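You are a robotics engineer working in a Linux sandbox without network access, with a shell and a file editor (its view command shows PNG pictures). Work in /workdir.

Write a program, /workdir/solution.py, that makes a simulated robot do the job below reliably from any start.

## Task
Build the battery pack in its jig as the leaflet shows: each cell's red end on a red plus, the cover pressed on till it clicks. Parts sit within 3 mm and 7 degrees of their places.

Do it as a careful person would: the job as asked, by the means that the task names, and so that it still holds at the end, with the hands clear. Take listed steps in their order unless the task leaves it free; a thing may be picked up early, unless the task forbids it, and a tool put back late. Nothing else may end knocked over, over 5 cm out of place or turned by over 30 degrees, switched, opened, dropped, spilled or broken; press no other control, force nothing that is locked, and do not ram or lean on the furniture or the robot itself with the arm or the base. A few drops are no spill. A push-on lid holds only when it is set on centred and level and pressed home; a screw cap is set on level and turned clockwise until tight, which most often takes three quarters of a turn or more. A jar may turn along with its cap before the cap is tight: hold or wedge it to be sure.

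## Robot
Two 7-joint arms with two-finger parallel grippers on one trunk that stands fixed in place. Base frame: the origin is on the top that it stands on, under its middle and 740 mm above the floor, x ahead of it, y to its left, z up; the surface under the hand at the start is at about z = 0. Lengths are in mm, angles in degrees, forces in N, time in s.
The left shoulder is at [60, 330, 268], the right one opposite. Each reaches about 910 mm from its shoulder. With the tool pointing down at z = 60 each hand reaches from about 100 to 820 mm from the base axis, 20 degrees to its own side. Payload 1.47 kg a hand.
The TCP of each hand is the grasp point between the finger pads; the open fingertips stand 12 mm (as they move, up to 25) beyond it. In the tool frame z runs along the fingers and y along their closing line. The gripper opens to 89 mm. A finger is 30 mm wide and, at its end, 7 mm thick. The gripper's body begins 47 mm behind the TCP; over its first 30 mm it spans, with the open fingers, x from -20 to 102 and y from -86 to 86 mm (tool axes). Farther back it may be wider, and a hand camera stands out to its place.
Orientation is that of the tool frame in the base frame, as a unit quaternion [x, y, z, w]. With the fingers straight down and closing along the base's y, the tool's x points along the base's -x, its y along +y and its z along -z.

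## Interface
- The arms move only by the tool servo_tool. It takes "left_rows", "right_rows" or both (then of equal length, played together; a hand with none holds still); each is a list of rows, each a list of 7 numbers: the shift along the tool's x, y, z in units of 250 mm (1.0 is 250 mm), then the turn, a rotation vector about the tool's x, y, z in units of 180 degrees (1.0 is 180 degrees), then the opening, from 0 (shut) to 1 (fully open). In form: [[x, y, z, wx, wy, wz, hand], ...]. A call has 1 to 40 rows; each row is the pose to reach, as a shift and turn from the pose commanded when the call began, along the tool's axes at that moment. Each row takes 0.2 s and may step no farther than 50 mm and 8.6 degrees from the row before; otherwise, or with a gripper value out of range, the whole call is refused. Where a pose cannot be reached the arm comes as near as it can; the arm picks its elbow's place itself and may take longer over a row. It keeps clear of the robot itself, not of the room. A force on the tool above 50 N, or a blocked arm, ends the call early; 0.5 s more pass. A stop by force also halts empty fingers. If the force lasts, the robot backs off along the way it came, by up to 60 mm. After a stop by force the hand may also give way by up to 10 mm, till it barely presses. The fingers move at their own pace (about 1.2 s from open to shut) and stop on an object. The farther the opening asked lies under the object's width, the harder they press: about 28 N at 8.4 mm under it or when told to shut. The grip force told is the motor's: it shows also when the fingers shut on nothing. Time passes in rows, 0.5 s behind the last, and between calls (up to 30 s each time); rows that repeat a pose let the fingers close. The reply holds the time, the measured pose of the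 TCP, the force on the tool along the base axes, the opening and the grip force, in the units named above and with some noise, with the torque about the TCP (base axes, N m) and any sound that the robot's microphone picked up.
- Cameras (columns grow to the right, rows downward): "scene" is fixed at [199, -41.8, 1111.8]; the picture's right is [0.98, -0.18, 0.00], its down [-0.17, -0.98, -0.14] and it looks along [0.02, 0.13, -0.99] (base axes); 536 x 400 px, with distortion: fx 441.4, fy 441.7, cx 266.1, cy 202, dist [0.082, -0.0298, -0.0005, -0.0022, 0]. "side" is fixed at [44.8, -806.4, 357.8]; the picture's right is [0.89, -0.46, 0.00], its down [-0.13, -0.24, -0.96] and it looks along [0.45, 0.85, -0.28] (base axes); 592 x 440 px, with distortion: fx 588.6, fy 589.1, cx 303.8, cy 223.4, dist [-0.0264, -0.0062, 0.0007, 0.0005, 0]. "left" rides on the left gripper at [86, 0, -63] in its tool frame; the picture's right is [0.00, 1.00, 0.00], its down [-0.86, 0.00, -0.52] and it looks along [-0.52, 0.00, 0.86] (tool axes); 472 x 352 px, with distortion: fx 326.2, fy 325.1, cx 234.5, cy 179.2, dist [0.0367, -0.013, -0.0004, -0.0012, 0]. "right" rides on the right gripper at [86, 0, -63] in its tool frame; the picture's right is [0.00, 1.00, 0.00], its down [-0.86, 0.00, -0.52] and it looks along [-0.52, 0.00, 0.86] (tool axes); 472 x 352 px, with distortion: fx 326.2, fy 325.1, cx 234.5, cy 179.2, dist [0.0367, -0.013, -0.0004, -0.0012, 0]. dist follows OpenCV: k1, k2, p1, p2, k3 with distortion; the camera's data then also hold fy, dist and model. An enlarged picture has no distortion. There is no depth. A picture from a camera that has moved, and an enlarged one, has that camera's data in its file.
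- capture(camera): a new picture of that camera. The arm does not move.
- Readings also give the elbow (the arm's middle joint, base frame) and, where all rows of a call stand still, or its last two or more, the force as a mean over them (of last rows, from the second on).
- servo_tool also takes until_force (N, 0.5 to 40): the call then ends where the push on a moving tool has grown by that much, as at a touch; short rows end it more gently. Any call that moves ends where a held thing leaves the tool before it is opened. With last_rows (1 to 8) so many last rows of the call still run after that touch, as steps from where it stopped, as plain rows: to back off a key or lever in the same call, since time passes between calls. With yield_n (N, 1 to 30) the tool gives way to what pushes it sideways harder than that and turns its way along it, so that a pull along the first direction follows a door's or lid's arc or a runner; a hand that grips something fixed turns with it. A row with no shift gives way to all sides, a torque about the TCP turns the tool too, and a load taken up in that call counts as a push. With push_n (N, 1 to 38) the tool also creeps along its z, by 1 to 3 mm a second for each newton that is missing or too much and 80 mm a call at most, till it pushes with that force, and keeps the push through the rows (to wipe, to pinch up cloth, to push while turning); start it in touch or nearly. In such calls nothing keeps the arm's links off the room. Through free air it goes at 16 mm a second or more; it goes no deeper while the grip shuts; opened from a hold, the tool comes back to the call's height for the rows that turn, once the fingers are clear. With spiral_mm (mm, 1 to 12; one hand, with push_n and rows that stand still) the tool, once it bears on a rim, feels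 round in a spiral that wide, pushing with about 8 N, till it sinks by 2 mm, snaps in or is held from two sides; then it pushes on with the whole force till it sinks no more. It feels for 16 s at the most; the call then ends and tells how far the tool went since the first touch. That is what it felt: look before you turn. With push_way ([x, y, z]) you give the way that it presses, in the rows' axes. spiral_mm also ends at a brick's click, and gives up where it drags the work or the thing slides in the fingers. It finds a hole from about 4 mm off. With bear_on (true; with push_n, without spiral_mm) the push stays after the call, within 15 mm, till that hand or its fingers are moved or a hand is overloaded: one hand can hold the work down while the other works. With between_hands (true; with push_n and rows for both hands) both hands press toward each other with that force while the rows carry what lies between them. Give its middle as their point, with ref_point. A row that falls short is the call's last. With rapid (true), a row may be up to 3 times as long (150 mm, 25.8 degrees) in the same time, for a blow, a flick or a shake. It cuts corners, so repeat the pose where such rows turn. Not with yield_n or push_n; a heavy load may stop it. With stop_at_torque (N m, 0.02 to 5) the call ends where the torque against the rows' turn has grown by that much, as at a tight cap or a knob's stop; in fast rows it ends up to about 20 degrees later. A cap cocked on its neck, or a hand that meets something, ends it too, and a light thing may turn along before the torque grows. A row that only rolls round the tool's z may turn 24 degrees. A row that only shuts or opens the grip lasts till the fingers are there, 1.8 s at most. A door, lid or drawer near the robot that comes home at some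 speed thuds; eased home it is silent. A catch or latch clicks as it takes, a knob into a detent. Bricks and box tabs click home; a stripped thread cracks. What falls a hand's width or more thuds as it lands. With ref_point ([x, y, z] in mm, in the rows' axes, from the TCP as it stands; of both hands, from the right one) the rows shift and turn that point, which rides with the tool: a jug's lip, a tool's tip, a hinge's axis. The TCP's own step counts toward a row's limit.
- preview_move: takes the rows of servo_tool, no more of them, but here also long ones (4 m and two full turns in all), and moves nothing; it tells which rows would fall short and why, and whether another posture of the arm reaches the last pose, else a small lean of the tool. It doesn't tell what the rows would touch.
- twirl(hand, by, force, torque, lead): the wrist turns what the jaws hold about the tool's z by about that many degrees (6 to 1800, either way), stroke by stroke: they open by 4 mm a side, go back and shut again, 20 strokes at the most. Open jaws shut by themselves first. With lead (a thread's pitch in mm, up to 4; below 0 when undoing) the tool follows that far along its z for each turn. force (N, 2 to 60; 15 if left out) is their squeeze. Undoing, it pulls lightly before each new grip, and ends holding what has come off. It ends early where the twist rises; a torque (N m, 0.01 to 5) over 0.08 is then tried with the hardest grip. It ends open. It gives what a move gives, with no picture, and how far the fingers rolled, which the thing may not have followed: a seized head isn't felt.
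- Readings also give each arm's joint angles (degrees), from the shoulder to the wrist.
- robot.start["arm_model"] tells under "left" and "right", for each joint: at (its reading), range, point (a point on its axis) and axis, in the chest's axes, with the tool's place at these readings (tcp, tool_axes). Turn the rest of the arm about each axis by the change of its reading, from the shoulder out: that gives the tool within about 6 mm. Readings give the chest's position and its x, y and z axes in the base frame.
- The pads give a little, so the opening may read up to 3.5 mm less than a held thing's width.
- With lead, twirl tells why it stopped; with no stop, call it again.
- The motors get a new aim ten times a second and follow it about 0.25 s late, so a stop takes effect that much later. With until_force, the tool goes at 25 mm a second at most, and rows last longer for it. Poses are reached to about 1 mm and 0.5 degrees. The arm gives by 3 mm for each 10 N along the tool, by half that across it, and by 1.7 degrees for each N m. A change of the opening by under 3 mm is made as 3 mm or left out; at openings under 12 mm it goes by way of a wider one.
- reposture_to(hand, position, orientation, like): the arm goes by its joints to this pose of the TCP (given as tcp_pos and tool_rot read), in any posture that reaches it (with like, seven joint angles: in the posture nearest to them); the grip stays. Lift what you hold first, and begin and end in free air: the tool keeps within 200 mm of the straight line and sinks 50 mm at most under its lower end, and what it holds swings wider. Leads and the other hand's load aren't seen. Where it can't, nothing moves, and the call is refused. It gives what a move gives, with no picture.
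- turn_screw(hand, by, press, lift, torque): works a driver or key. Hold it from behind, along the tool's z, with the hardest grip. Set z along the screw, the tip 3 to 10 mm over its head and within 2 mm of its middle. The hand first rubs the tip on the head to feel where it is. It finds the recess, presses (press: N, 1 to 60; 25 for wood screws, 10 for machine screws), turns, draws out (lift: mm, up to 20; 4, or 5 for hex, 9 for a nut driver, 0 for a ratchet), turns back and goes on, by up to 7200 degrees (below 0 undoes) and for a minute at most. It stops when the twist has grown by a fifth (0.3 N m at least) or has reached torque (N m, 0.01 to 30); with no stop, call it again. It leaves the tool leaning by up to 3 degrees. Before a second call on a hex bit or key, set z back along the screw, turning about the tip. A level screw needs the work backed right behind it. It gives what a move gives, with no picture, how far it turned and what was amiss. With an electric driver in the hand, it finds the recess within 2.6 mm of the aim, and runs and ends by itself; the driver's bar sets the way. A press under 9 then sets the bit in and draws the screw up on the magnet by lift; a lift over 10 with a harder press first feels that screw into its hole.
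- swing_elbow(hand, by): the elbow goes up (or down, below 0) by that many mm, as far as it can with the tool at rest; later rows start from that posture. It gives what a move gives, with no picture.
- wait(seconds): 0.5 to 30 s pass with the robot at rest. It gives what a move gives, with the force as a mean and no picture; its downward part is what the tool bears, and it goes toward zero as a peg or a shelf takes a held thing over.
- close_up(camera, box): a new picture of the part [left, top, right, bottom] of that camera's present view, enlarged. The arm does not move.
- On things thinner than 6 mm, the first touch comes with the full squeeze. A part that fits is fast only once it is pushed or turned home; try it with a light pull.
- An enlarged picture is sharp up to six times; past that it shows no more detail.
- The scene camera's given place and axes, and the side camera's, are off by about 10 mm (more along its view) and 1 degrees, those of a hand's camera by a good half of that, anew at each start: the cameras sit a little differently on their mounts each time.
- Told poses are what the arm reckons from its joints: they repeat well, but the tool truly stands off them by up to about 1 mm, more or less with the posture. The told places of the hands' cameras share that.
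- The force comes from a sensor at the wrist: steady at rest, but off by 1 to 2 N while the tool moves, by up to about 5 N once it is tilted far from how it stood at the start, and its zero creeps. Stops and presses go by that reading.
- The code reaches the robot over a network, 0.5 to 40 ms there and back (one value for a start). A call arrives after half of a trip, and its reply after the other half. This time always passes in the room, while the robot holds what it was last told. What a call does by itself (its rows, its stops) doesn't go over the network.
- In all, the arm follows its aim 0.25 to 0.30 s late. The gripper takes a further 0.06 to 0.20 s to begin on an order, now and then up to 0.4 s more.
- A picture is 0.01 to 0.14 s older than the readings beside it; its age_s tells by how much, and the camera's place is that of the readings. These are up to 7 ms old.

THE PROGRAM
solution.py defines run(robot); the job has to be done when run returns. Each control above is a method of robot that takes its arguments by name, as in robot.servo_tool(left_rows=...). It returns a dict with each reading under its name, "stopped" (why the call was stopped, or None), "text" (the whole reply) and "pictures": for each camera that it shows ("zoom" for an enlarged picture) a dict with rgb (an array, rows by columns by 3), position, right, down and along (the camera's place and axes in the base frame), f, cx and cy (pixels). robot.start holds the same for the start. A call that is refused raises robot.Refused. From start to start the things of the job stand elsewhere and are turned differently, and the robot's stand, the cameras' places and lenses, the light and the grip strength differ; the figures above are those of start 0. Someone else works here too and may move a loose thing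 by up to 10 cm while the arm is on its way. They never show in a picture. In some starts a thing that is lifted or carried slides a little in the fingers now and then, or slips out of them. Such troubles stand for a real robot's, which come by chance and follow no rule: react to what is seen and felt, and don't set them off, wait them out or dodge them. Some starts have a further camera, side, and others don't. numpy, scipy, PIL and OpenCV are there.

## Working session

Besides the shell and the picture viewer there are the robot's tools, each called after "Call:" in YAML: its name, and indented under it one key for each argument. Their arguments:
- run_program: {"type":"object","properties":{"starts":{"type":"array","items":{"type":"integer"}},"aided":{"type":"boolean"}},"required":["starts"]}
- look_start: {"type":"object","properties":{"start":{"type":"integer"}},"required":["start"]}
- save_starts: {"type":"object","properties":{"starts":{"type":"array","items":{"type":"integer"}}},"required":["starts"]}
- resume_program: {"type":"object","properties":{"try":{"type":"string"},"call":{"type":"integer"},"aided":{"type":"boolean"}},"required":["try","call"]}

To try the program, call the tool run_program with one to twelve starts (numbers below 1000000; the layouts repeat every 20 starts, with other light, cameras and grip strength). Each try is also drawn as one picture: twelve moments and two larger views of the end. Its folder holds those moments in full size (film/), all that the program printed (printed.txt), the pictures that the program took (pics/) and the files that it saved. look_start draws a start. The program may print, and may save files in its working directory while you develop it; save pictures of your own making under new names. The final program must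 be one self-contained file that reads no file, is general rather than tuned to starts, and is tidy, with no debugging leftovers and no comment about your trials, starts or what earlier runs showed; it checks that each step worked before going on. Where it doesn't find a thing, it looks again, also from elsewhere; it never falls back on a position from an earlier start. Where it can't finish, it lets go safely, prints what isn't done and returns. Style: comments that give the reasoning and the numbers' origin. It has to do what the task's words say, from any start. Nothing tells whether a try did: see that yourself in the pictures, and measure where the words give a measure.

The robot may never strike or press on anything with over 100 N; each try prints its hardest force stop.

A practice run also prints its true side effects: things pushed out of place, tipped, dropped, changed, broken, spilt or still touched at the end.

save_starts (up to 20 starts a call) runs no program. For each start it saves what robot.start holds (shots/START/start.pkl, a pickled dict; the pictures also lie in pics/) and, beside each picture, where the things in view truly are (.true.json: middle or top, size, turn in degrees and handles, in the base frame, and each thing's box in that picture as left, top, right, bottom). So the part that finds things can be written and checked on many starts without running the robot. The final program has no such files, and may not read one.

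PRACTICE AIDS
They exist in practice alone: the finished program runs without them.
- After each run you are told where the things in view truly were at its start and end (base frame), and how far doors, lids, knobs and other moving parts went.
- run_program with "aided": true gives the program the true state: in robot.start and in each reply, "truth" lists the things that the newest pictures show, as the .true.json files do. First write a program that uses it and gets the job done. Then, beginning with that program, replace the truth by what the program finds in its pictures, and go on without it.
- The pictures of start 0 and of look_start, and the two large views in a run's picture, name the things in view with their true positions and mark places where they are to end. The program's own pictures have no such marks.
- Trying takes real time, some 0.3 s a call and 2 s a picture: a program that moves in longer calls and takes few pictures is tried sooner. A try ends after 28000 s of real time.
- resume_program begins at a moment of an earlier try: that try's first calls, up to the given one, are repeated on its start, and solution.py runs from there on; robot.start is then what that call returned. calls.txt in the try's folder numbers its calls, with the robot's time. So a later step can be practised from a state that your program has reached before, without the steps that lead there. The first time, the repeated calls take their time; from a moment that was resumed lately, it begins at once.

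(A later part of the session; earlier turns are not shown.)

```bash
cd /workdir && cat src/50_jig.py src/60_room.py
```

```text
# ---------------------------------------------------------------------------------- jig

# The shell's frame lies on the bench under its middle: x points away from the button's
# pocket, y toward the side with three plus marks.
BAYS = 9.1 + 22.3 * np.arange(-2, 3)
FLOOR = 10.1
MARKS = np.array([(x, y, FLOOR) for x in BAYS for y in (24.2, -24.2)])
PLUSES = MARKS[[0, 3, 4, 7, 8]]
RIM = slab(76, 40, (24.5,))
SHELL_BULK = np.vstack(
    [lattice((-89, -55, 14), (89, 55, 14), 5), lattice((-74, -38, 19.5), (74, 38, 19.5), 4)]      # jig, dividers
    + [lattice((-75, y, 24.5), (75, y, 24.5), 3) for y in (-40, -38.4, 38.4, 40)]                 # rim
    + [lattice((x, -39, 24.5), (x, 39, 24.5), 3) for x in (-74, 74)]
    + [lattice((x - 4, y - 4, 30.5), (x + 4, y + 4, 30.5), 4) for x in (-48.8, 67) for y in (-20, 20)]      # posts
    + [[(x, -20.1, 36.8) for x in (-48.8, 67)], lattice((-69, -15, 26.8), (-53, 15, 26.8), 4)])   # pins, pocket


def find_shell(view):
    """The shell's pose from the zigzag of its five red squares (16 mm wide), or None.
    The leaflet's picture of it has another size and no wood around it."""
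    red = cv2.morphologyEx(np.uint8(view.colour('red') > .4), cv2.MORPH_CLOSE, np.ones((5, 5)))
    spots = np.array([middle for _, middle, area in view.blobs(red, FLOOR) if 90 < area < 400])
    for first, last in itertools.permutations(spots, 2):
        if abs(np.linalg.norm(last - first) - (BAYS[4] - BAYS[0])) < 9:
            turn = rot('z', math.degrees(math.atan2(*(last - first)[1::-1])))
            shell = pose((first + last) / 2 - turn @ PLUSES[2], turn)
            misses = np.linalg.norm(carried(shell, PLUSES)[:, None] - spots, axis=2).min(axis=1)
            plate = view.project(carried(shell, [(x, y, 7) for x in (-60, -20, 20, 60) for y in (-51, 51)]))
            if misses.max() < 6 and view.sample(view.colour('wood'), plate).mean() > .3:
                return shell
    return None


def find_marks(view):
    """The white plus and minus marks in a picture: their places in the shell and their pixels."""
    shell = find_shell(view)
    if shell is None:
        return []
    rgb = cv2.GaussianBlur(view.rgb.astype(np.float32), (0, 0), 0.7)
    pale = rgb[..., 1:].min(axis=2)      # low on red, on grey and on black
    inside = view.drawn([carried(shell, slab(57, 35, (FLOOR,), x=BAYS[2]))])
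    brightest = np.percentile(pale[inside], 99)
    bars = carried(shell, np.vstack([MARKS + (x, y, 0) for x in (-8, 8) for y in (-8, 8)]))
    whole = view.shows(bars).reshape(4, -1).all(axis=0)
    found = []
    for blob, middle, area in view.blobs(pale > .72 * brightest, FLOOR):
        distances = np.linalg.norm(carried(shell, MARKS) - middle, axis=1)
        k = distances.argmin()
        if whole[k] and distances[k] < 10 and 15 < area < 60:      # a minus has 27 mm2, a plus 48
            found.append((MARKS[k], np.argwhere(blob).mean(axis=0)[::-1]))
    return found


def calibrate(eye, views, shell):
    """Finds the shell and the camera's true mount together, from the marks in several views.
    Gives the shell's pose and the marks' remaining scatter in mm."""
    found = [(view, *map(np.array, zip(*marks))) for view in views if (marks := find_marks(view))]
    if len(found) < 3:
        raise Trouble('too few marks of the shell were seen')

    def misses(values):
        eye.mount = eye.told_mount @ nudge(values[:6])
        place = shell @ pose((*values[6:8], 0), rot('z', values[8]))
        # As angles, in mm at 150 mm, since the arm's own errors grow with the distance.
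        gaps = [(view.project(carried(place, marks)) - pixels) / view.lens[0, 0] * 150 for view, marks, pixels in found]
        # The mount is stated to be off by about 6 mm and 0.6 degrees; a mark is good to 0.2 mm.
        return np.r_[np.concatenate(gaps).ravel(), values[:6] / (6, 6, 6, .6, .6, .6) * .2]

    values = least_squares(misses, np.zeros(9), loss='soft_l1', f_scale=.4).x
    scatter = np.sqrt((misses(values)[:-6] ** 2).mean())
    shell = shell @ pose((*values[6:8], 0), rot('z', values[8]))
    dbg('cal', values, [len(e[1]) for e in found], scatter)
    dbg('per view', np.array([carried(inverse(shell), view.at_height(pixels, FLOOR)).mean(axis=0)[:2] - marks.mean(axis=0)[:2] for view, marks, pixels in found]).round(2).tolist())
    return shell, scatter


# --------------------------------------------------------------------------------- room

def gap(cloud, tool, boxes):
    """Least distance from a cloud of points to boxes that ride on the tool."""
    local = carried(inverse(tool), cloud)
    local = local[np.linalg.norm(local, axis=1) < 320]
    if not len(local):
        return 50.0
    return min(np.linalg.norm(local - np.clip(local, low, high), axis=1).min() for low, high in boxes)


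def lowest(tool, boxes):
    return carried(tool, np.vstack([corners(*box) for box in boxes]))[:, 2].min()


class Room:
    """The tall things that the hand has to keep clear of, and moves between them."""

    def __init__(self, arm, shoulders):
        self.arm, self.shoulders = arm, shoulders
        rings = [(*shoulder[:2], 55) for shoulder in shoulders] + [(-40, 0, 35), (0, 0, 35), (40, 0, 35)]
        self.body = np.array([(x + radius * math.cos(a), y + radius * math.sin(a), z)      # columns, mast
                              for x, y, radius in rings for a in np.arange(0, 6.2, .3) for z in range(0, 280, 15)])
        self.tall = self.body
        self.level = BUTTON.high[2] + 6      # moves stay over the highest part on the bench

    def map_leaflets(self, views):
        """Finds the ground that some picture shows covered by paper and none shows as bench.
        Its straight near edge is a leaflet's foot."""
        cells = np.stack(np.meshgrid(np.arange(150, 900, 5), np.arange(-900, 700, 5), [0]), axis=-1)[:, :, 0]
        ground = cells.reshape(-1, 3)
        paper, bench = np.zeros((2, len(ground)), bool)
        for view in views:
            white = cv2.morphologyEx(np.uint8(view.colour('white') > .5), cv2.MORPH_CLOSE, np.ones((5, 5)))
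            sheets = np.zeros(white.shape, bool)
            for blob, middle, area in view.blobs(white, 0):
                if area > 6000 and all(np.linalg.norm((middle - s)[:2]) > 200 for s in self.shoulders):
                    sheets |= blob
            shown = view.shows(ground)
            u, v = np.round(view.project(ground[shown])).astype(int).T
            paper[shown] |= sheets[v, u]
            bench[shown] |= cv2.erode(view.colour('bench'), np.ones((3, 3)))[v, u] > .8
        mask = cv2.morphologyEx(np.uint8(paper & ~bench).reshape(cells.shape[:2]), cv2.MORPH_CLOSE, np.ones((7, 7)))
        count, labels = cv2.connectedComponents(mask)
        leaflets = []
        for label in range(1, count):
            covered = cells[labels == label]
            depths = {yaw: covered @ rot('z', yaw)[:, 0] for yaw in range(-30, 31)}
            yaw = max(depths, key=lambda yaw: (depths[yaw] < depths[yaw].min() + 12).sum())
            foot = covered[depths[yaw] < depths[yaw].min() + 12] @ rot('z', yaw)
            if len(covered) > 400 and np.ptp(foot[:, 1]) > 60:
                # The easel is 195 mm deep and 265 mm high; its sheet leans back by 20 degrees.
                near, left, right = foot[:, 0].min(), foot[:, 1].max(), foot[:, 1].min()
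                wedge = np.vstack([lattice((near + .3 * z, right, z), (near + 195, left, z), 14)
                                   for z in range(0, 281, 14)])
                skin = (wedge[:, 0] < near + .3 * wedge[:, 2] + 1) | np.isin(wedge[:, 1], (left, right))
                leaflets.append(wedge[skin | (wedge[:, 2] == 280)] @ rot('z', yaw).T)
        self.tall = np.vstack([self.body, *leaflets])
        return leaflets

    def postures(self, tool):
        """Unlike postures that reach a pose, with their costs, best first: off the joints'
        limits, in one upright plane (the told pose then errs alike each time), elbow high.
        The wrist is never flipped, since that swings the hand far out."""
        kinematics = self.arm.kinematics

        def cost(joints):
            return (np.maximum(20 - kinematics.margins(joints), 0).sum() * 3 + .2 * abs(joints[2])
                    + .3 * abs(joints[4]) - .2 * kinematics.forward(joints)[1][2]
                    + .05 * abs(joints - self.arm.joints).sum())

        best = []
        for joints in sorted((q for q in kinematics.postures(tool) if abs(q[4]) < 90), key=cost):
            if all(abs(joints - other).max() > 25 for _, other in best):
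                best.append((cost(joints), joints))
        return best[:3]

    def above(self, tool, boxes):
        """The pose over this one at which the hand can travel."""
        return raised(tool, max(0, self.level + 3 - lowest(tool, boxes)))

    def way_clear(self, joints, boxes):
        """Whether the hand stays high and off the tall things along a line in joint space."""
        count = 4 + int(abs(joints - self.arm.joints).max() / 6)
        tools = [self.arm.kinematics.forward(q)[0] for q in np.linspace(self.arm.joints, joints, count)]
        heights = [lowest(tool, boxes) for tool in tools]
        if min(heights) < min(self.level, heights[0] - 1):
            return False
        gaps = [gap(self.tall, tool, boxes) for tool in tools]
        return min(gaps) >= min(20, gaps[0] - 1, gaps[-1] - 1) and gaps[-1] > 3

    def swing(self, joints):
        """Goes to a posture; in three legs where the robot finds the swing too wide for one."""
        if self.arm.held_width:
            self.arm.glide(joints)
        return self.arm.jump(joints) or all(
            self.arm.jump(leg) for leg in np.linspace(self.arm.joints, joints, 4)[1:])

    def travel(self, goal, load=(), onward=None):
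        """Takes the tool to a pose, as low as the way allows, and in a posture from which it
        can go straight on to onward.  load holds the boxes of what is carried."""
        arm = self.arm
        boxes = hand_boxes(arm.opening) + list(load)
        dead_ends = []
        for lift in (0, 15, 40, 100, 200):
            rise = goal[2, 3] + lift - arm.aim[2, 3]
            for _, joints in self.postures(raised(goal, lift)):
                if any(abs(joints - other).max() < 25 for other in dead_ends):
                    continue
                if lift and rise > 5 and not self.way_clear(joints, boxes):
                    arm.line(raised(arm.aim, rise))
                    rise = 0
                if self.way_clear(joints, boxes) and self.swing(joints):
                    if (not lift or arm.can_reach(goal) and arm.line(goal)) and (
                            onward is None or arm.can_reach(onward)):
                        return True
                    dead_ends.append(joints)
                    if len(dead_ends) == 2:
                        return False
        return False
```

```bash
cd /workdir && cat src/70_job.py
```

```text
# ------------------------------------------------------------------------ grips and steps

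SPARE = 300      # the cost of a grip that only serves to set a part aside for a better one


class Grip:
    """A way to hold a part, in the part's frame: the width between the pads, the point between
    the fingertips, the hand's heading and lean, and how much higher it may be taken."""

    def __init__(self, width, tips, yaw, lean=0, play=3, cost=0):
        self.width, self.opening, self.play = width, width + 10, play
        self.tool = pose(tips, downward(yaw, lean)) @ pose((0, 0, -tip_reach(width)))
        self.cost, self.spare = cost + abs(lean) + np.hypot(*tips[:2]) / 2, cost >= SPARE


ALONG, ACROSS = (0, 180), (90, -90)      # headings at which the pads close along a part's y and x
GRIPS = {
    # By the ends, since neighbours leave no room at the sides; the tips just pass the axis.
    CELL: [Grip(65, (x, 0, -1), yaw, lean, 7.5, SPARE * bool(x))
           for yaw in ALONG for lean in (0, -20, 20, -40) for x in (0, -8, 8)]
    + [Grip(18.6, (0, y, -4), yaw, lean, 4.5, SPARE + 30)
       for yaw in ACROSS for lean in (0, -25, 20) for y in (0, -16, 16)],
    STRIP: [Grip(2.4, (0, 0, 20.5), yaw) for yaw in ALONG]
    + [Grip(2.4, (0, 0, 22), yaw, lean, 3, SPARE) for yaw in ALONG for lean in (-25, 20)],
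    BOARD: [Grip(width, (23.5, 0, 5), yaw, lean, 3 + abs(lean) / 5, cost + SPARE * bool(lean))      # by the connector
            for width, yaws, cost in ((34, ALONG, 0), (30, ACROSS, 20)) for yaw in yaws for lean in (0, -20, 20, -40)],
    # The steep leans take a button that has fallen over and stand it up.
    BUTTON: [Grip(width, (0, 0, 30), yaw, lean, 6, cost + SPARE * bool(lean))
             for width, yaws, cost in ((12, ACROSS, 0), (26, ALONG, 40)) for yaw in yaws
             for lean in (0, -25, 25, -45, -60)],
    # By the rail.  Leaning outward reaches a cover that lies close under the shoulder.
    COVER: [Grip(46.4, (x, 0, 32), yaw, lean, 3 + abs(lean) / 4, SPARE * bool(lean or x))
            for yaw in ALONG for lean in (0, -20, -35, -45) for x in (0, -24, 34)],
}

# How a part goes in: from how high it starts, under which height it is surely within its
# guides, and the spacing along and across the shell at which a missed seat is felt for.
Entry = namedtuple('Entry', 'lead inside spacing')
ENTRIES = {CELL: Entry(22, 3, (3, .9)), STRIP: Entry(22, 7.5, (2.5, .9)), BOARD: Entry(16, 3, (1.1, 1.1)),
           BUTTON: Entry(26, 10, (1.2, 1.2)), COVER: Entry(42, 5, (1.5, 1.5))}
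SEARCH = [(0, 0), (0, 1), (0, -1), (1, 0), (-1, 0), (1, 1), (-1, -1), (1, -1), (-1, 1), (2, 0), (-2, 0), (0, 2), (0, -2)]

# A step's seat is in the shell's frame; filled is the height up to which the pack hides it.
Step = namedtuple('Step', 'name part seat filled')


def cell_step(bay):
    turn = rot('z', 180 * (bay % 2))      # a cell's y points to its red end
    return Step(f'the cell in bay {bay + 1}', CELL, pose((BAYS[bay], 0, FLOOR + 9.3), turn), 19.5)


# The leaflet's panels 2 to 7; within a panel the order is free.
PANELS = [[cell_step(bay) for bay in (0, 2, 4)],
          [cell_step(bay) for bay in (1, 3)],
          [Step(f'the {side} contact strip', STRIP, pose((BAYS[2], y, FLOOR)), 27)
           for side, y in (('far', 36.4), ('near', -36.4))],
          [Step('the circuit board', BOARD, pose((BAYS[2], 0, 30.5)), 27)],
          [Step('the release button', BUTTON, pose((-61, 0, FLOOR)), 32.5)],
          [Step('the cover', COVER, pose((0, 0, 18)), 0)]]


def withdrawn(tool, way):
    """A tool pose that far up, as steeply as the faces of the pads allow."""
    return pose(way * unit(np.array([0, 0, 1]) - tool[2, 1] * tool[:3, 1])) @ tool


def twins(part, place):
    """The poses in which a part looks the same."""
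    return [place, place @ pose(turn=rot('z', 180))] if part in (STRIP, BUTTON) else [place]


def alike(part, first, second, distance, angle):
    """Whether two poses of a part agree within a distance and an angle."""
    middle = pose(part.middle)
    return any(np.less(apart(levelled(part, twin) @ middle, second @ middle), (distance, angle)).all()
               for twin in twins(part, first))


# ------------------------------------------------------------------------------ looking

# x, y and pitch of the tool for pictures of the whole bench, from above the leaflet's top.
VIEWPOINTS = [(270, -350, -25), (330, -350, 10), (270, -110, -25), (300, 0, 15), (270, 150, -25)]
VIEW_HEIGHT = 380

Sighting = namedtuple('Sighting', 'score part place')


class Bench:
    """What the pictures have shown: the shell, the parts in it and those that lie about."""

    def __init__(self, arm, eye, room):
        self.arm, self.eye, self.room = arm, eye, room
        self.shell = None
        self.loose, self.done = [], []

    def overviews(self):
        self.arm.set_opening(FULL_OPENING)
        points = VIEWPOINTS if self.arm.tool[1, 3] < -100 else VIEWPOINTS[::-1]
        return [self.eye.look() for x, y, pitch in points
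                if self.room.travel(pose((x, y, VIEW_HEIGHT), downward(0, pitch)))]

    def survey(self):
        self.arm.line(raised(self.arm.aim, VIEW_HEIGHT - self.arm.aim[2, 3]))
        views = self.overviews()
        self.eye.balance(views)
        self.room.map_leaflets(views)
        shells = [shell for view in views if (shell := find_shell(view)) is not None]
        if not shells:
            raise GiveUp('the shell was not found')
        self.measure_jig(shells[0])
        self.eye.leaflets = self.room.map_leaflets(views)
        for view in views:
            for part in GRIPS:
                self.note(part, view)
        rim = carried(self.shell, RIM)      # its red squares are no button
        self.loose = [entry for entry in self.loose if not covers(rim, entry.place[:3, 3])]
        dbg('loose', brief(self.loose))

    def measure_jig(self, shell):
        """Pictures from afar settle the camera's tilt; those from the four sides at working
        height, taken once that is known, settle where the parts have to go."""
        views = []
        for stations in (((90, 290), (0, 190), (-90, 190), (180, 240)), ((180, 75), (90, 75), (0, 75), (-90, 75))):
            for yaw, height in stations:
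                if self.room.travel(shell @ pose((BAYS[2], 0, height), downward(yaw)) @ pose((.4 * (height - 75), 0, 0))):
                    views.append(self.eye.look(carried(shell, MARKS), 32))
            shell, scatter = calibrate(self.eye, views, shell)
        self.shell = shell
        dbg('shell', self.shell[:2, 3], heading(self.shell), scatter)

    def note(self, part, view):
        """Adds what a picture shows of one kind of part.  Of two sightings in one place the
        better stands, and a cell's red end is not taken for the button."""
        fresh = [Sighting(score, part, place) for score, place in sightings(part, view) if score > .33 and not any(
            step.part is part and alike(part, place, self.shell @ step.seat, 9, 20) for step in self.done)]
        entries, self.loose = self.loose + fresh, []
        for new in sorted(entries, key=lambda entry: (entry.part is BUTTON, -entry.score)):
            rivals = [old for old in self.loose if old.part is new.part or (old.part, new.part) == (CELL, BUTTON)]
            if not any(covers(carried(old.place, old.part.box), carried(new.place, new.part.middle), 3) for old in rivals):
                self.loose.append(new)

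    def forget(self, part, place, within):
        middle = carried(place, part.middle)
        self.loose = [entry for entry in self.loose if entry.part is not part
                      or np.linalg.norm(carried(entry.place, part.middle) - middle) > within]

    def search(self, part):
        """Looks over the whole bench again for one kind of part."""
        self.loose = [entry for entry in self.loose if entry.part is not part]
        for view in self.overviews():
            self.note(part, view)
        dbg('search', brief([e for e in self.loose if e.part is part]))

    def choose(self, part):
        """The loose part to take next: of those seen about equally well, the nearest to the jig."""
        seen = [entry for entry in self.loose if entry.part is part]
        if not seen:
            raise Trouble(f'no loose {part.name} was seen')
        return min((entry.place for entry in seen if entry.score > .6 * seen[0].score),
                   key=lambda place: np.linalg.norm(place[:2, 3] - self.shell[:2, 3]))

    def lookouts(self, part, place):
        """Takes the camera to two poses, 25 degrees apart or more, that show a place aslant."""
        middle, options = carried(place, part.middle), []
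        target = carried(self.eye.mount, (0, -12, 225))      # off the fingers, and the cover fits in
        for turn, pitch in itertools.product((45, 135, 225, 315), (0, -30, 20)):
            tool = pose(middle, downward(heading(place) + turn, pitch)) @ pose(-target)
            room = gap(self.room.tall, tool, hand_boxes(FULL_OPENING))
            options += [(cost + abs(pitch) + 3 * max(0, 40 - room), tool)
                        for cost, _ in self.room.postures(tool)[:1] if room > 10]
        rays = []
        for _, tool in sorted(options, key=lambda option: option[0]):
            ray = (tool @ self.eye.mount)[:3, 2]
            if len(rays) < 2 and all(ray @ other < .9 for other in rays) and self.room.travel(tool):
                rays.append(ray)
                yield

    def locate(self, part, guess):
        """The pose of the part that lies at or near a guess, from two close pictures."""
        self.arm.set_opening(FULL_OPENING)
        views = [self.eye.look(carried(guess, part.box), 30) for _ in self.lookouts(part, guess)]
        if not views:
            raise Trouble(f'the camera cannot get near the {part.name}')
        middle = carried(guess, part.middle)
        guesses = [guess] + [place for _, place in sightings(part, views[0])
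                             if np.linalg.norm(carried(place, part.middle) - middle) < 16
                             and not alike(part, place, guess, 2, 4)]
        if part is BUTTON:      # only a chamfer tells which end of a fallen button is its top
            end_for_end = pose(part.middle, rot('x', 180)) @ pose(-part.middle)
            guesses += [place @ end_for_end for place in guesses if slant(place) > 45]
        score, place = max((settle(part, views, guess) for guess in guesses), key=lambda entry: entry[0])
        for view in views:
            show(part, place, view, 'locate', score, len(guesses))
        if score < .3:
            raise Trouble(f'the {part.name} is not where it was expected')
        return place

    def clutter(self, part, place):
        """Points of all that is on the bench, except the part at this place."""
        own = carried(place, part.box)
        others = [entry for entry in self.loose if entry.score > .42 and not (
            entry.part is part and covers(own, carried(entry.place, part.middle), 3))]
        return np.vstack([self.room.tall, carried(self.shell, SHELL_BULK)]
                         + [carried(entry.place, entry.part.bulk) for entry in others]
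                         + [carried(self.shell @ step.seat, step.part.bulk) for step in self.done])


# ---------------------------------------------------------------------------------- job

class Job:
    def __init__(self, robot):
        self.arm, self.left = Arm(robot, 'right'), Arm(robot, 'left')
        self.eye = Eye(robot, self.arm)
        self.room = Room(self.arm, [self.arm.kinematics.shoulder, self.left.kinematics.shoulder])
        self.bench = Bench(self.arm, self.eye, self.room)
        self.vacated = []      # grooves of the rack and the stand that parts were taken from
        self.barred = []       # tool poses at which a grip has failed
        self.part = self.grip = self.held = self.origin = None      # the load, and its pose in the tool

    # ---- taking

    def grips_for(self, part, place):
        """The grips that fit the part where it lies, best first, each with its tool pose."""
        cloud = np.vstack([self.bench.clutter(part, place), carried(place, part.bulk)])
        options = []
        for grip in GRIPS[part]:
            boxes = hand_boxes(grip.opening) + finger_boxes(grip.width + 3)
            tools = (withdrawn(place @ grip.tool, lift) for lift in np.arange(0, grip.play + .1, 1.5))
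            tool = next((tool for tool in tools if tool[2, 2] < -.45 and lowest(tool, boxes) > .7
                         and all(gap(cloud, withdrawn(tool, way), boxes) > .7 for way in (0, 20, 40))), None)
            if tool is None or any(np.less(apart(tool, other), (6, 10)).all() for other in self.barred):
                continue
            cramp = 3 * max(0, 30 - gap(self.room.tall, tool, boxes)) + 6 * (tool - place @ grip.tool)[2, 3]
            options += [(cost + grip.cost + cramp, grip, tool) for cost, _ in self.room.postures(tool)[:1]]
        return [option[1:] for option in sorted(options, key=lambda option: option[0])]

    def take(self, part, place):
        """Grips a part and lifts it."""
        arm = self.arm
        for grip, tool in self.grips_for(part, place)[:8]:
            arm.set_opening(grip.opening)
            if self.room.travel(self.room.above(tool, hand_boxes(grip.opening)), onward=tool):
                break
        else:
            raise Trouble(f'the {part.name} lies out of reach')
        dbg('grip', grip.width, grip.cost, six_of(inverse(place) @ tool))
        # A last look from just above takes out what the told pose errs in this posture.
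        hover = carried(place, part.box)[:, 2].max() + 8 - lowest(tool, finger_boxes(grip.opening))
        if not arm.line(withdrawn(tool, hover), 15, until=8):
            raise Trouble(f'the hand was stopped above the {part.name}')
        view = self.eye.look(carried(place, part.box), 15)
        fine, support = fit(part, [view], place, (1.5, 1.5, .05, .05, .05, 3), reaches=(3, 3, 2, 1.2, 1.2))
        show(part, fine, view, 'near', support, six_of(inverse(place) @ fine))
        if support < .35:
            raise Trouble(f'the {part.name} has moved')
        tool = fine @ inverse(place) @ tool
        arm.line(withdrawn(tool, hover - 4))
        arm.line(tool, 3, until=5)
        if arm.tool[2, 3] > tool[2, 3] + 2.5:
            self.barred.append(tool)
            raise Trouble(f'the fingers met something on their way to the {part.name}')
        arm.set_opening(grip.width - 10)
        arm.rest()
        if not max(grip.width - 3.5, 1.2) < arm.opening < grip.width + 1.5:
            self.barred.append(tool)
            raise Trouble(f'the fingers did not close on the {part.name}')
        arm.held_width = arm.opening
        self.part, self.grip, self.origin, self.held = part, grip, fine, inverse(arm.tool) @ fine
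        self.bench.forget(part, fine, 12)
        self.measure_load((.5, 1, .1, 1, .05, 2))      # closing pads centre and square it
        if part is CELL and grip.width > 60:      # held by its ends, it can go in with the hand upright
            axis = self.held[:3, 1]
            across = unit(np.cross(axis, (0, 0, -1)))
            self.held[:3, :3] = np.c_[across, axis, np.cross(across, axis)]
        arm.line(raised(arm.aim, 24), 6)
        arm.line(self.room.above(arm.aim, self.boxes()), 15)

    def load(self):
        return [bounds(carried(self.held, self.part.box))]

    def boxes(self):
        return hand_boxes(self.arm.opening) + self.load()

    def measure_load(self, spread):
        """Corrects the load's pose in the tool by a picture; spread is along and about the tool's axes."""
        view = self.eye.look(carried(self.arm.tool @ self.held, self.part.box), 10)
        pads = view.tool @ pose((0, 0, tip_reach(self.arm.opening) - 4))
        place, support = fit(self.part, [view], view.tool @ self.held, spread, pads, reaches=(4, 3, 2, 1.2, 1.2))
        show(self.part, place, view, 'hand', support, six_of(inverse(pads) @ place @ inverse(view.tool @ self.held) @ pads))
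        if support > .45:
            self.held = inverse(view.tool) @ place

    # ---- placing

    def put(self, seat, lowest_tip=0.0):
        """Carries the load to a seat and lowers it in, feeling round where it is blocked.
        Where the fingertips may not go that low, it stops short.  True if it is in."""
        arm, entry = self.arm, ENTRIES[self.part]
        tool = seat @ inverse(self.held)
        if not self.room.travel(self.room.above(tool, self.boxes()), self.load(), raised(tool, entry.lead)):
            raise Trouble(f'no way was found for the {self.part.name}')
        if not arm.line(raised(tool, entry.lead), 12, until=8):
            return False
        # It may have slid between the pads.  Only a broad part shows its depth and pitch.
        broad = self.part in (BOARD, COVER)
        self.measure_load((2, .2, 2 if broad else .05, .2, 4 if broad else .05, .2))
        tool = seat @ inverse(self.held)
        short = max(0, lowest_tip - lowest(tool, finger_boxes(self.grip.width)))
        height = entry.lead - 2
        for shift in SEARCH:
            aim = pose(self.bench.shell[:3, :3] @ (*np.multiply(shift, entry.spacing), 0)) @ tool
            arm.line(raised(arm.aim, max(0, height - self.height_over(tool))))
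            arm.line(raised(aim, height), 2, until=8)
            free = arm.line(raised(aim, short or -4), 1, until=3 if short else 5)
            dbg('lowered', shift, self.bench.shell[:3, :3].T @ (arm.tool - tool)[:3, 3], short, arm.force)
            if free or not short and self.height_over(tool) < entry.inside:
                if not short and self.height_over(tool) > 1 and self.part is not COVER:      # a push levels it in the pads
                    arm.line(raised(aim, -4), 1, until=10)
                    dbg('pushed', self.height_over(tool), arm.force)
                return True
            height = self.height_over(tool) + 3
        return False

    def height_over(self, tool):
        return self.arm.tool[2, 3] - tool[2, 3]

    def release(self):
        arm = self.arm
        arm.set_opening(self.grip.width + 5)
        arm.rest()
        arm.line(raised(arm.aim, 24), 8)
        arm.line(self.room.above(arm.aim, hand_boxes(0)))

    def spots(self):
        """Places to put the load down, where the usual grip can take it: a cell would roll and
        a strip topple, so they go back into a groove; anything else on the nearest free bench."""
        part, origin = self.part, self.origin
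        if part in (CELL, STRIP):
            return [place @ pose(turn=rot('z', turn)) for kind, place in self.vacated if kind is part for turn in (0, 180)]
        fixtures = np.array([place[:2, 3] for _, place in self.vacated] + [self.bench.shell[:2, 3]])
        points = [point for point in lattice((200, -500, 0), (600, 300, 0), 25)
                  if 290 < np.linalg.norm((point - self.room.shoulders[0])[:2]) < 560
                  and np.linalg.norm(fixtures - point[:2], axis=1).min() > 100 + part.high[0]]
        points.sort(key=lambda point: np.linalg.norm(point - origin[:3, 3]))
        yaw = heading(self.arm.aim) - heading(inverse(self.held))
        return [pose(point, rot('z', yaw + turn)) for point in points for turn in (0, 45, -45, 90, -90, 180)]

    def set_aside(self):
        dbg('ASIDE')
        self.arm.line(self.room.above(self.arm.aim, self.boxes()), 10)
        cloud, tries = self.bench.clutter(self.part, self.origin), 0
        for spot in self.spots():
            tool = spot @ inverse(self.held)
            if tool[2, 2] < -.4 and gap(cloud, tool, self.boxes()) > 12 and self.room.postures(tool):
                tries += 1
                if self.put(spot):
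                    self.release()
                    self.bench.loose.insert(0, Sighting(.7, self.part, spot))
                    return
                if tries == 4:
                    break
        raise GiveUp(f'there is no room to put the {self.part.name} down')

    def press_home(self):
        arm = self.arm
        for force in (14, 22, 30, 38):
            arm.servo([arm.row(arm.aim)] * 10, push_n=force)
            arm.aim = arm.tool
            if any(sound in arm.reply['text'] for sound in ('snap', 'click')):
                return True
        return False

    # ---- the steps

    def seated(self, steps, place):
        return next((step for step in steps if alike(step.part, place, self.bench.shell @ step.seat, 2.7, 5)), None)

    def advance(self, steps):
        """Gets one more part into one of these seats, and gives that step."""
        part, bench = steps[0].part, self.bench
        place = bench.locate(part, bench.choose(part))
        for _ in range(4):
            if step := self.seated(steps, place):
                bench.forget(part, place, 12)
                return step
            self.take(part, place)
            if part in (CELL, STRIP) and abs(place[2, 3] - part.rests[0][2, 3]) < .5:
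                self.vacated.append((part, place))
            seat = min(twins(part, bench.shell @ steps[0].seat), key=lambda twin: min(
                (cost for cost, _ in self.room.postures(twin @ inverse(self.held))), default=np.inf))
            if not self.grip.spare and self.put(seat, RIM[0, 2] + 1):
                snapped = part is COVER and self.press_home()
                self.release()
                if part is BUTTON:
                    self.room.level = FLOOR + BUTTON.high[2] + 6
                place = bench.locate(part, seat)
                dbg('SEAT', six_of(inverse(seat @ pose(part.middle)) @ place @ pose(part.middle)))
                if snapped:
                    return steps[0]
            else:
                self.set_aside()
                place = bench.locate(part, bench.loose[0].place)
        raise Trouble('it would not go in')

    def recover(self, part):
        arm = self.arm
        if arm.held_width:
            self.set_aside()
        arm.set_opening(arm.opening + 4)
        arm.line(self.room.above(arm.aim, hand_boxes(0)), 10)
        self.bench.search(part)

    def build(self):
        self.left.jump(np.r_[0, -10, 0, 35, 0, 120, self.left.joints[6]])      # upright, out of the way
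        self.bench.survey()
        for panel in PANELS:
            steps, troubles = list(panel), 0
            self.eye.jig = carried(self.bench.shell, RIM), panel[0].filled
            while steps:
                try:
                    dbg('=====', steps[0].name)
                    step = self.advance(steps)
                    self.bench.done.append(step)
                    steps = [other for other in steps if other is not step]
                except Trouble as trouble:
                    dbg('TROUBLE', trouble)
                    print(f'{steps[0].name}: {trouble}')
                    troubles += 1
                    if troubles > 4:
                        raise GiveUp(trouble)
                    self.recover(steps[0].part)


def run(robot):
    job = Job(robot)
    try:
        job.build()
        print('Done.')
    except GiveUp as reason:
        print('Not done:', reason)
```

```bash
cd /workdir && cat dev/harness.py dev/sum.sh dev/lib.py dev/t20.py dev/mont.py dev/util.py dev/build.sh; ls dev runs
```

```text
# ===== development harness (not part of the final program) =====
import pickle as _pk, time as _tm
class _Rec:
    def __init__(s, robot):
        s.fits = []; s._r = robot; s.start = robot.start; s.Refused = robot.Refused; s.log = [('start', {}, robot.start)]; s.f = open('calls.log', 'w')
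    def __getattr__(s, name):
        fn = getattr(s._r, name)
        def call(**k):
            try:
                r = fn(**k)
            except s.Refused as e:
                s.log.append((name, k, str(e))); print(len(s.log)-1, name, 'REFUSED', e, {a: np.round(b, 1).tolist() for a, b in k.items() if a in ('position', 'like')}, file=s.f, flush=True); raise
            s.log.append((name, k, r))
            opt = {a: b for a, b in k.items() if not a.endswith('rows') and a not in ('hand', 'position', 'orientation', 'like', 'camera')}
            if 'right_tcp_pos' in r:
                extra = {a: b for a, b in r.items() if not a.startswith(('left', 'right_', 'chest', 'right joints')) and a not in ('stopped', 'text', 'time', 'truth', 'pictures')}
                print(len(s.log)-1, name[:5], opt or '', 't', r['time'], r['right_tcp_pos'], 'f', r['right_force'], 'w', r['right_gripper_width'], r['right_gripper_force'], 'q', np.round(r['right_joint angles']).astype(int).tolist(), (r['stopped'] or '')[:150], extra or '', file=s.f, flush=True)
            else:
                print(len(s.log)-1, name[:7], opt or '', r['text'][:220] if name == 'preview_move' else '', file=s.f, flush=True)
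            return r
        return call
_REC = None
def dbg(*a):
    a = [str(x).replace("np.float64", "") if isinstance(x, list) else x for x in a]
    if _REC is not None:
        with np.printoptions(precision=2, suppress=True, linewidth=200):
            print('   #', *a, file=_REC.f, flush=True)
_run = run
def run(robot):
    global _REC
    _REC = _Rec(robot)
    try:
        _run(_REC)
    finally:
        _pk.dump(_REC.log, open('log.pkl', 'wb')); _pk.dump(_REC.fits, open('fits.pkl', 'wb'))
def show(part, place, view, tag, *more):
    im = np.ascontiguousarray(view.rgb[..., ::-1]).copy()
    pts, nrm, pix, ok = edges(part, place, view, 1.2)
    if len(pts):
        for p, q, o in zip(view.project(carried(place, pts)), pix, ok):
            cv2.circle(im, tuple(np.int32(p * 16)), 20, (255, 255, 255) if o and np.linalg.norm(p - q) < max(1, .5 * view.scale(carried(place, [part.middle]))[0]) else (255, 0, 255), -1, cv2.LINE_AA, 4)
    n = len(_REC.log) - 1
    _REC.fits.append((n, tag, part.name, place, view.tool))
    cv2.putText(im, f'{n} {tag} {more[0]:.2f}', (4, 14), 0, .5, (255, 255, 255), 1, cv2.LINE_AA)
    cv2.imwrite(f'fit{n:04d}_{len(_REC.fits):03d}_{tag}.png', im)
    tr = [r for _, _, r in _REC.log if isinstance(r, dict) and r.get('truth')]
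    err = ''
    if tr:
        c = carried(place, part.middle)
        ts = [t for t in tr[-1]['truth'] if part.name.split()[-1] in t['name']]
        if ts:
            t = min(ts, key=lambda t: np.linalg.norm(c - t['centre']))
            err = f"truth err {(c - t['centre']).round(1)} yaw {wrap(heading(place) - t['yaw']):.1f} tilt {t['tilt']}"
    dbg(tag, part.name, *[np.round(m, 2) for m in more], err)
def brief(entries):
    return ' '.join(f"[{s.part.name.split()[-1]} {s.score:.2f} {carried(s.place, s.part.middle).round().astype(int).tolist()} {heading(s.place):.0f} {slant(s.place):.0f}]" for s in entries)
#!/bin/bash
# short account of runs: dev/sum.sh 012
for d in /workdir/runs/$1*; do echo "== $(basename $d): $(tail -1 $d/printed.txt 2>/dev/null | cut -c1-100)"
awk '/# =====/{name=$0; sub(/.*===== (the )?/,"",name)} /TROUBLE|ASIDE|pushed|HAND/{l=$0; sub(/^ *# /,"",l); print "  " last " " name ": " substr(l,1,110)} /lowered/{ if ($0 !~ /\(0, 0\)/) n[name]++ } /^[0-9]/{last=$1} END{for(k in n) print "  extra tries " k ": " n[k]}' $d/calls.log; done
import sys,glob,pickle,os
sys.path.insert(0,'/workdir/dev')
exec(''.join(open(f).read() for f in sorted(glob.glob('/workdir/src/*.py'))))
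from util import save
np.set_printoptions(precision=2,suppress=True,linewidth=170)
def dbg(*a): pass
class Fake:
    def __init__(s,start): s.start=start
def load(prefix):
    d=glob.glob(f'/workdir/runs/{prefix}') or glob.glob(f'/workdir/runs/{prefix}*'); log=pickle.load(open(d[0]+'/log.pkl','rb'))
    r=Fake(log[0][2]); arm=Arm(r,'right'); eye=Eye(r,arm); views=[]; w=88.8
    for i,(n,k,rep) in enumerate(log):
        if isinstance(rep,dict) and 'right_gripper_width' in rep: w=rep['right_gripper_width']
        if n in('capture','close_up') and k['camera']=='right':
            v=View(list(rep['pictures'].values())[0],eye,w); v.truth=rep.get('truth'); v.call=i; views.append(v)
    eye.balance(views[:5])
    return log,arm,eye,views
def grid(ims,cols):
    ims=[cv2.resize(np.uint8(i),(472,352)) for i in ims]
    while len(ims)%cols: ims.append(np.zeros_like(ims[0]))
    return np.vstack([np.hstack(ims[i:i+cols]) for i in range(0,len(ims),cols)])
PAL=dict(red=(255,0,0),green=(0,255,0),teal=(0,200,255),yellow=(255,255,0),white=(255,255,255),dark=(70,0,70))
def classes(v): return np.clip(sum(v.colour(n)[...,None]*np.array(c) for n,c in PAL.items()),0,255)
exec(open('/workdir/dev/lib.py').read())
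import time
from util import truth
PARTS=[CELL,STRIP,BOARD,BUTTON,COVER]
def prep(run):
    log,arm,eye,views=load(run)
    room=Room(arm,[arm.kinematics.shoulder,np.array([60,330,268.])])
    shell=[s for v in views[:5] if (s:=find_shell(v)) is not None][0]
    n=[i for i,v in enumerate(views) if i>=5 and v.call<40 and find_shell(v) is not None]; shell,sc=calibrate(eye,[views[i] for i in n[:4]],shell); shell,sc=calibrate(eye,[views[i] for i in n],shell)
    eye.leaflets=room.map_leaflets(views[:5])
    return log,arm,eye,views,room,shell
if __name__=='__main__':
  for run in sys.argv[1:]:
    log,arm,eye,views,room,shell=prep(run)
    T=truth(int(run.split('start')[1])%20); t0=time.time()
    for part in PARTS:
        good={};bad=[]
        for v in views[:5]:
            for sc,pl in sightings(part,v):
                c=carried(pl,part.middle)
                ts=[t for t in T if t['name'].endswith(part.name.split()[-1])]
                t=min(ts,key=lambda t:np.linalg.norm(c-t['centre'])); e=np.linalg.norm(c-t['centre'])
                dy=wrap(heading(pl)-t['yaw']); dy=(dy+90)%180-90 if part in(STRIP,BUTTON) else dy
                if e<8 and abs(dy)<15 and slant(pl)<5: good.setdefault(tuple(t['centre']),[]).append(f'{sc:.2f}/{e:.0f}')
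                elif sc>.4: bad.append((round(sc,2),'shell' if np.linalg.norm(c[:2]-shell[:2,3])<80 else int(e),int(slant(pl)),int(dy)))
        print(run,part.name,[' '.join(g) for g in good.values()],'BAD',str(sorted(bad,key=lambda b:-b[0])[:4]).replace('np.float64',''))
    print('time',round(time.time()-t0,1))
import sys,glob
from PIL import Image
def last(): return sorted(glob.glob('/workdir/runs/*'))[-1]
def mont(files,cols,out='/workdir/pics/m.png',scale=1,gamma=1):
    ims=[Image.open(f).convert('RGB') for f in files]
    w=max(i.width for i in ims);h=max(i.height for i in ims)
    W=Image.new('RGB',(w*cols,h*((len(ims)+cols-1)//cols)))
    for k,i in enumerate(ims): W.paste(i,(w*(k%cols),h*(k//cols)))
    if gamma!=1: W=W.point(lambda v:255*(v/255)**gamma)
    if scale!=1: W=W.resize((int(W.width*scale),int(W.height*scale)),Image.LANCZOS)
    W.save(out)
if __name__=='__main__':
    d=sys.argv[1]; d=last() if d=='-' else glob.glob(f'/workdir/runs/{d}*')[0]
    cols=int(sys.argv[2]); scale=float(sys.argv[3]); g=float(sys.argv[4])
    fs=[]
    for n in sys.argv[5:]: fs+=sorted(glob.glob(f'{d}/{n}.png'))
    mont(fs,cols,scale=scale,gamma=g); print([f.split('/')[-1] for f in fs])
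import numpy as np, cv2, pickle, math, glob, json
np.set_printoptions(precision=2,suppress=True,linewidth=150)
def axes(p): return np.array([p['right'],p['down'],p['along']],float)
def Kof(p): return np.array([[p['f'],0,p['cx']],[0,p.get('fy',p['f']),p['cy']],[0,0,1.]])
def project(p,P):
    X=(np.asarray(P,float).reshape(-1,3)-p['position'])@axes(p).T
    x=X[:,:2]/np.maximum(X[:,2:],1e-3)
    if 'dist' in p:
        k1,k2,p1,p2,k3=p['dist']; r2=np.minimum((x**2).sum(1),2); g=1+k1*r2+k2*r2*r2
        x=np.c_[x[:,0]*g+2*p1*x[:,0]*x[:,1]+p2*(r2+2*x[:,0]**2), x[:,1]*g+p1*(r2+2*x[:,1]**2)+2*p2*x[:,0]*x[:,1]]
    return x*[p['f'],p.get('fy',p['f'])]+[p['cx'],p['cy']]
def ray(p,uv):
    x=cv2.undistortPoints(np.asarray(uv,float).reshape(-1,1,2),Kof(p),np.asarray(p.get('dist',np.zeros(5)),float)).reshape(-1,2)
    return np.c_[x,np.ones(len(x))]@axes(p)
def onz(p,uv,z):
    d=ray(p,uv); return p['position']+d*((z-p['position'][2])/d[:,2:])
def ortho(p,o,yaw,xr,yr,z,res):
    a=math.radians(yaw); ex=np.array([math.cos(a),math.sin(a),0]); ey=np.array([-math.sin(a),math.cos(a),0])
    xs=np.arange(xr[0],xr[1],res); ys=np.arange(yr[1],yr[0],-res); X,Y=np.meshgrid(xs,ys)
    P=np.array([o[0],o[1],z])+X[...,None]*ex+Y[...,None]*ey
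    uv=project(p,P).reshape(*X.shape,2).astype(np.float32)
    return cv2.remap(p['rgb'],uv[...,0],uv[...,1],cv2.INTER_CUBIC)
def save(n,im): cv2.imwrite('/workdir/pics/'+n+'.png',np.ascontiguousarray(im[...,::-1]))
def start(k): return pickle.load(open(f'/workdir/shots/{k}/start.pkl','rb'))
def truth(k):
    seen={}
    for f in glob.glob(f'/workdir/shots/{k}/pics/*.true.json'):
        for t in json.load(open(f))['things']: seen[(t['name'],tuple(t['centre']))]=t
    return list(seen.values())
#!/bin/bash
cd /workdir && cat src/*.py dev/harness.py > solution.py && python3 -m py_compile solution.py && wc -l solution.py
dev:
build.sh
cal0.py
cal5.npy
e1.py
e2.py
e3.py
e4.py
e5.py
e6.py
e7.py
ev.sh
harness.py
ik0.py
kin.py
last.sh
lib.py
lib0.py
mont.py
src_v1
sum.sh
t1.py
t2.py
t20.py
t3.py
t4.py
t5.py
t6.py
t7.py
t8.py
t9.py
tomo.py
tri.py
util.py
views.pkl

runs:
002_start0
003_start0
004_start3
005_start3
006_start3
007_start16
008_start0
008_start1
008_start10
008_start15
008_start16
008_start19
008_start3
008_start7
009_start3
010_start0
010_start1
010_start16
010_start3
011_start0
011_start1
012_start1
012_start16
012_start2
012_start3
012_start4
012_start5
```

```bash
cd /workdir && dev/sum.sh 012; ls runs/012_start1 | head -30; ls runs/012_start1/film
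```

```text
== 012_start1: Not done: the contact strip lies out of reach
  145 cell in bay 5: TROUBLE it slipped out of the fingers
  183 cell in bay 5: TROUBLE it slipped out of the fingers
  360 far contact strip: pushed 1.8830089531868168 [0.9 0.  1. ]
  393 near contact strip: TROUBLE it slipped out of the fingers
  433 near contact strip: TROUBLE it slipped out of the fingers
  458 near contact strip: TROUBLE the contact strip lies out of reach
  483 near contact strip: TROUBLE the contact strip lies out of reach
  508 near contact strip: TROUBLE the contact strip lies out of reach
  extra tries cell in bay 2: 1
== 012_start16: Not done: there is no room to put the cell down
  65 cell in bay 1: ASIDE
== 012_start2: Done.
  365 circuit board: TROUBLE the circuit board has moved
  extra tries far contact strip: 3
  extra tries cell in bay 1: 1
  extra tries cell in bay 4: 2
  extra tries near contact strip: 1
== 012_start3: Done.
  extra tries far contact strip: 2
  extra tries release button: 1
== 012_start4: Done.
  234 cell in bay 4: ASIDE
  268 cell in bay 4: TROUBLE it slipped out of the fingers
  392 near contact strip: TROUBLE it slipped out of the fingers
  549 cover: TROUBLE the cover has moved
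  extra tries cell in bay 3: 2
  extra tries cell in bay 4: 1
  extra tries release button: 1
== 012_start5: Not done: the circuit board is not where it was expected
  63 cell in bay 1: TROUBLE it slipped out of the fingers
  226 cell in bay 2: TROUBLE it slipped out of the fingers
  399 near contact strip: pushed -2.449295822213763 [-0.8 -0.8  3.3]
  439 circuit board: TROUBLE it slipped out of the fingers
  464 circuit board: TROUBLE the circuit board is not where it was expected
  489 circuit board: TROUBLE the circuit board is not where it was expected
  514 circuit board: TROUBLE the circuit board is not where it was expected
  539 circuit board: TROUBLE the circuit board is not where it was expected
calls.log
calls.txt
film
film.png
fit0049_001_locate.png
fit0049_002_locate.png
fit0055_003_near.png
fit0061_004_hand.png
fit0069_005_hand.png
fit0083_006_locate.png
fit0083_007_locate.png
fit0090_008_locate.png
fit0090_009_locate.png
fit0096_010_near.png
fit0102_011_hand.png
fit0110_012_hand.png
fit0124_013_locate.png
fit0124_014_locate.png
fit0131_015_locate.png
fit0131_016_locate.png
fit0137_017_near.png
fit0143_018_hand.png
fit0170_019_locate.png
fit0170_020_locate.png
fit0176_021_near.png
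fit0182_022_hand.png
fit0208_023_locate.png
fit0208_024_locate.png
fit0214_025_near.png
fit0220_026_hand.png
00_0s.png
01_22s.png
02_72s.png
03_95s.png
04_120s.png
05_152s.png
06_200s.png
07_250s.png
08_312s.png
09_387s.png
10_507s.png
11_625s.png
```

View /workdir/start0/pics/000_side.png

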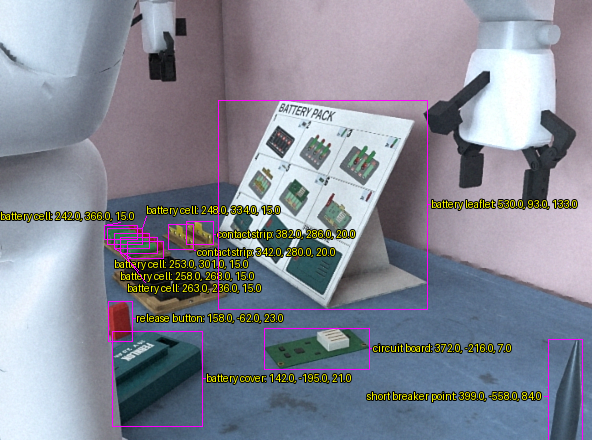

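```bash
cd /workdir && grep -n -B9 "TROUBLE it slipped" runs/012_start1/calls.log | cut -c1-230 | tail -42; grep -n -B8 "has moved" runs/012_start2/calls.log runs/012_start4/calls.log -h | grep "#" | cut -c1-200
```

```text
172-139 servo {'until_force': 5} t 180.6 [253.1, 150.6, 34.4] f [0.1, 0.1, 0.2] w 74.8 0.1 q [68, 26, 0, 117, 0, 37, -31]  
173-140 servo  t 181.9 [253.1, 150.6, 34.6] f [0.2, 0.0, 0.5] w 65.3 21.8 q [68, 26, 0, 117, 0, 37, -31]  
174-141 wait {'seconds': 0.5} t 182.9 [253.1, 150.6, 34.5] f [0.2, 0.1, 0.7] w 65.3 21.0 q [68, 26, 0, 117, 0, 37, -31]  
175-142 wait {'seconds': 0.5} t 183.9 [253.1, 150.6, 34.5] f [0.2, 0.1, 0.6] w 65.3 21.1 q [68, 26, 0, 117, 0, 37, -31]  
176-143 close_u {'box': [83, 136, 372, 352]} 
177-   # hand cell 0.84 [ 0.5  -0.77  0.05 -0.33  0.   -0.31] truth err [-0.2 -0.9  0.2] yaw 0.7 tilt 90
178-144 servo  t 185.3 [252.9, 150.1, 58.3] f [0.1, 0.3, 0.0] w 64.4 0.9 q [67, 23, 1, 117, 0, 40, -31]  
179-145 servo  t 185.8 [253.3, 150.7, 65.3] f [0.1, 0.0, 0.3] w 54.9 0.1 q [67, 22, 1, 117, 0, 41, -31] stopped in row 1 (right hand): the held thing left the tool; the commanded pose is now the measured one {'stopped in row 1 (ri
180:   # TROUBLE it slipped out of the fingers
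--
217-   # near cell 0.91 [ 0.45 -0.07  0.01 -0.    0.   -0.22] truth err [ 0.5 -0.8  0.3] yaw -0.2 tilt 90
218-177 servo  t 222.7 [255.9, 150.3, 45.7] f [-0.3, -0.1, 0.2] w 74.8 0.0 q [68, 25, 0, 117, 0, 39, -31]  
219-178 servo {'until_force': 5} t 224.1 [255.8, 150.2, 34.9] f [0.1, 0.1, 0.5] w 74.8 0.1 q [68, 26, 0, 117, 0, 37, -31]  
220-179 servo  t 225.2 [255.8, 150.2, 35.0] f [-0.1, -0.2, 0.8] w 64.7 21.0 q [68, 26, 0, 117, 0, 37, -31]  
221-180 wait {'seconds': 0.5} t 226.2 [255.8, 150.2, 35.0] f [0.0, -0.1, 0.8] w 64.7 21.4 q [68, 26, 0, 117, 0, 37, -31]  
222-181 wait {'seconds': 0.5} t 227.2 [255.8, 150.2, 35.0] f [0.1, 0.0, 0.9] w 64.7 21.5 q [68, 26, 0, 117, 0, 37, -31]  
223-182 close_u {'box': [83, 137, 371, 352]} 
224-   # hand cell 0.87 [ 0.66 -0.35  0.04 -0.13  0.   -0.44] truth err [-0.1 -0.6  0. ] yaw 0.3 tilt 90
225-183 servo  t 228.6 [255.9, 149.6, 58.3] f [0.0, 0.0, 0.0] w 54.9 0.0 q [68, 23, 0, 117, 0, 40, -31] stopped in row 4 (right hand): the held thing left the tool; the commanded pose is now the measured one {'stopped in row 4 (ri
226:   # TROUBLE it slipped out of the fingers
--
481-386 servo {'until_force': 5} t 477.5 [382.0, 135.3, 48.5] f [0.7, 0.0, 0.4] w 12.3 0.0 q [53, 32, 2, 105, -1, 44, -43]  
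482-387 servo  t 478.6 [382.3, 135.2, 50.0] f [1.0, 0.0, 1.9] w 2.3 19.7 q [53, 31, 2, 105, -1, 44, -43]  
483-388 wait {'seconds': 0.5} t 479.6 [382.2, 135.2, 50.0] f [1.1, 0.3, 2.1] w 2.3 19.7 q [53, 31, 2, 105, -1, 44, -43]  
484-389 wait {'seconds': 0.5} t 480.6 [382.2, 135.1, 50.0] f [1.1, 0.3, 2.2] w 2.3 18.9 q [53, 31, 2, 105, -1, 44, -43]  
485-390 close_u {'box': [17, 40, 435, 352]} 
486-   # hand contact strip 0.82 [ 0.01 -0.6  -0.    0.01 -0.   -0.08] truth err [-0.1 -1.6 -0.5] yaw -179.8 tilt 0
487-391 servo  t 482.0 [382.1, 134.7, 73.1] f [0.8, -0.1, 0.0] w 2.3 19.6 q [53, 29, 2, 104, -1, 47, -43]  
488-392 servo  t 483.0 [381.9, 135.2, 101.3] f [0.7, -0.1, -0.2] w 2.3 19.6 q [53, 26, 3, 103, -1, 50, -43]  
489-393 servo  t 484.9 [336.3, 70.5, 122.0] f [0.7, -0.1, 0.2] w 0.0 17.5 q [52, 11, 3, 122, -1, 47, -43] stopped in row 7 (right hand): the held thing left the tool; the commanded pose is now the measured one {'stopped in row 7 (
490:   # TROUBLE it slipped out of the fingers
--
529-426 servo {'until_force': 5} t 521.3 [296.3, -80.6, 55.1] f [0.8, -0.1, 0.3] w 12.7 0.0 q [50, -3, -4, 154, 0, 30, -52]  
530-427 servo  t 522.7 [296.3, -80.6, 55.1] f [0.9, 0.3, 0.3] w 2.3 19.4 q [50, -4, -4, 155, 0, 29, -53]  
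531-428 wait {'seconds': 0.5} t 523.7 [296.3, -80.7, 55.1] f [0.8, 0.1, 0.4] w 2.3 19.8 q [50, -4, -4, 155, 0, 29, -53]  
532-429 wait {'seconds': 0.5} t 524.7 [296.3, -80.7, 55.1] f [0.8, 0.2, 0.3] w 2.3 20.4 q [50, -4, -4, 155, 0, 29, -53]  
533-430 close_u {'box': [18, 41, 434, 352]} 
534-   # hand contact strip 0.8 [ 0.01 -0.55 -0.    0.06 -0.   -0.15] truth err [-0.1 -1.5 -0.4] yaw -179.8 tilt 0
535-431 servo  t 526.1 [295.9, -81.2, 79.4] f [0.8, 0.0, 0.4] w 2.3 20.0 q [50, -8, -3, 154, -1, 35, -52]  
536-432 servo  t 527.0 [296.0, -80.8, 101.6] f [0.7, 0.0, 0.3] w 2.3 19.6 q [50, -12, -3, 153, -1, 39, -52]  
537-433 servo  t 529.2 [224.5, -91.0, 101.0] f [0.8, -0.1, 0.4] w 0.0 18.2 q [51, -23, 5, 163, 3, 41, -46] stopped in row 7 (right hand): the held thing left the tool; the commanded pose is now the measured one {'stopped in row 7 
538:   # TROUBLE it slipped out of the fingers
456-   # grip 34 11.75 [ 23.5    0.    29.62   0.   180.     0.  ]
460-   # near circuit board 0.0 [0. 0. 0. 0. 0. 0.] truth err [-55.4  21.5  -0.5] yaw 1.9 tilt 0
461:   # TROUBLE the circuit board has moved
683-   # grip 46.4 0.0 [   0.     -0.     55.34 -180.      0.      0.  ]
687-   # near cover 0.35 [ 0.02  0.38 -0.01  0.   -0.01  0.04] truth err [ 0.1 -0.3 -0. ] yaw 0.7 tilt 0
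688:   # TROUBLE the cover has moved
```

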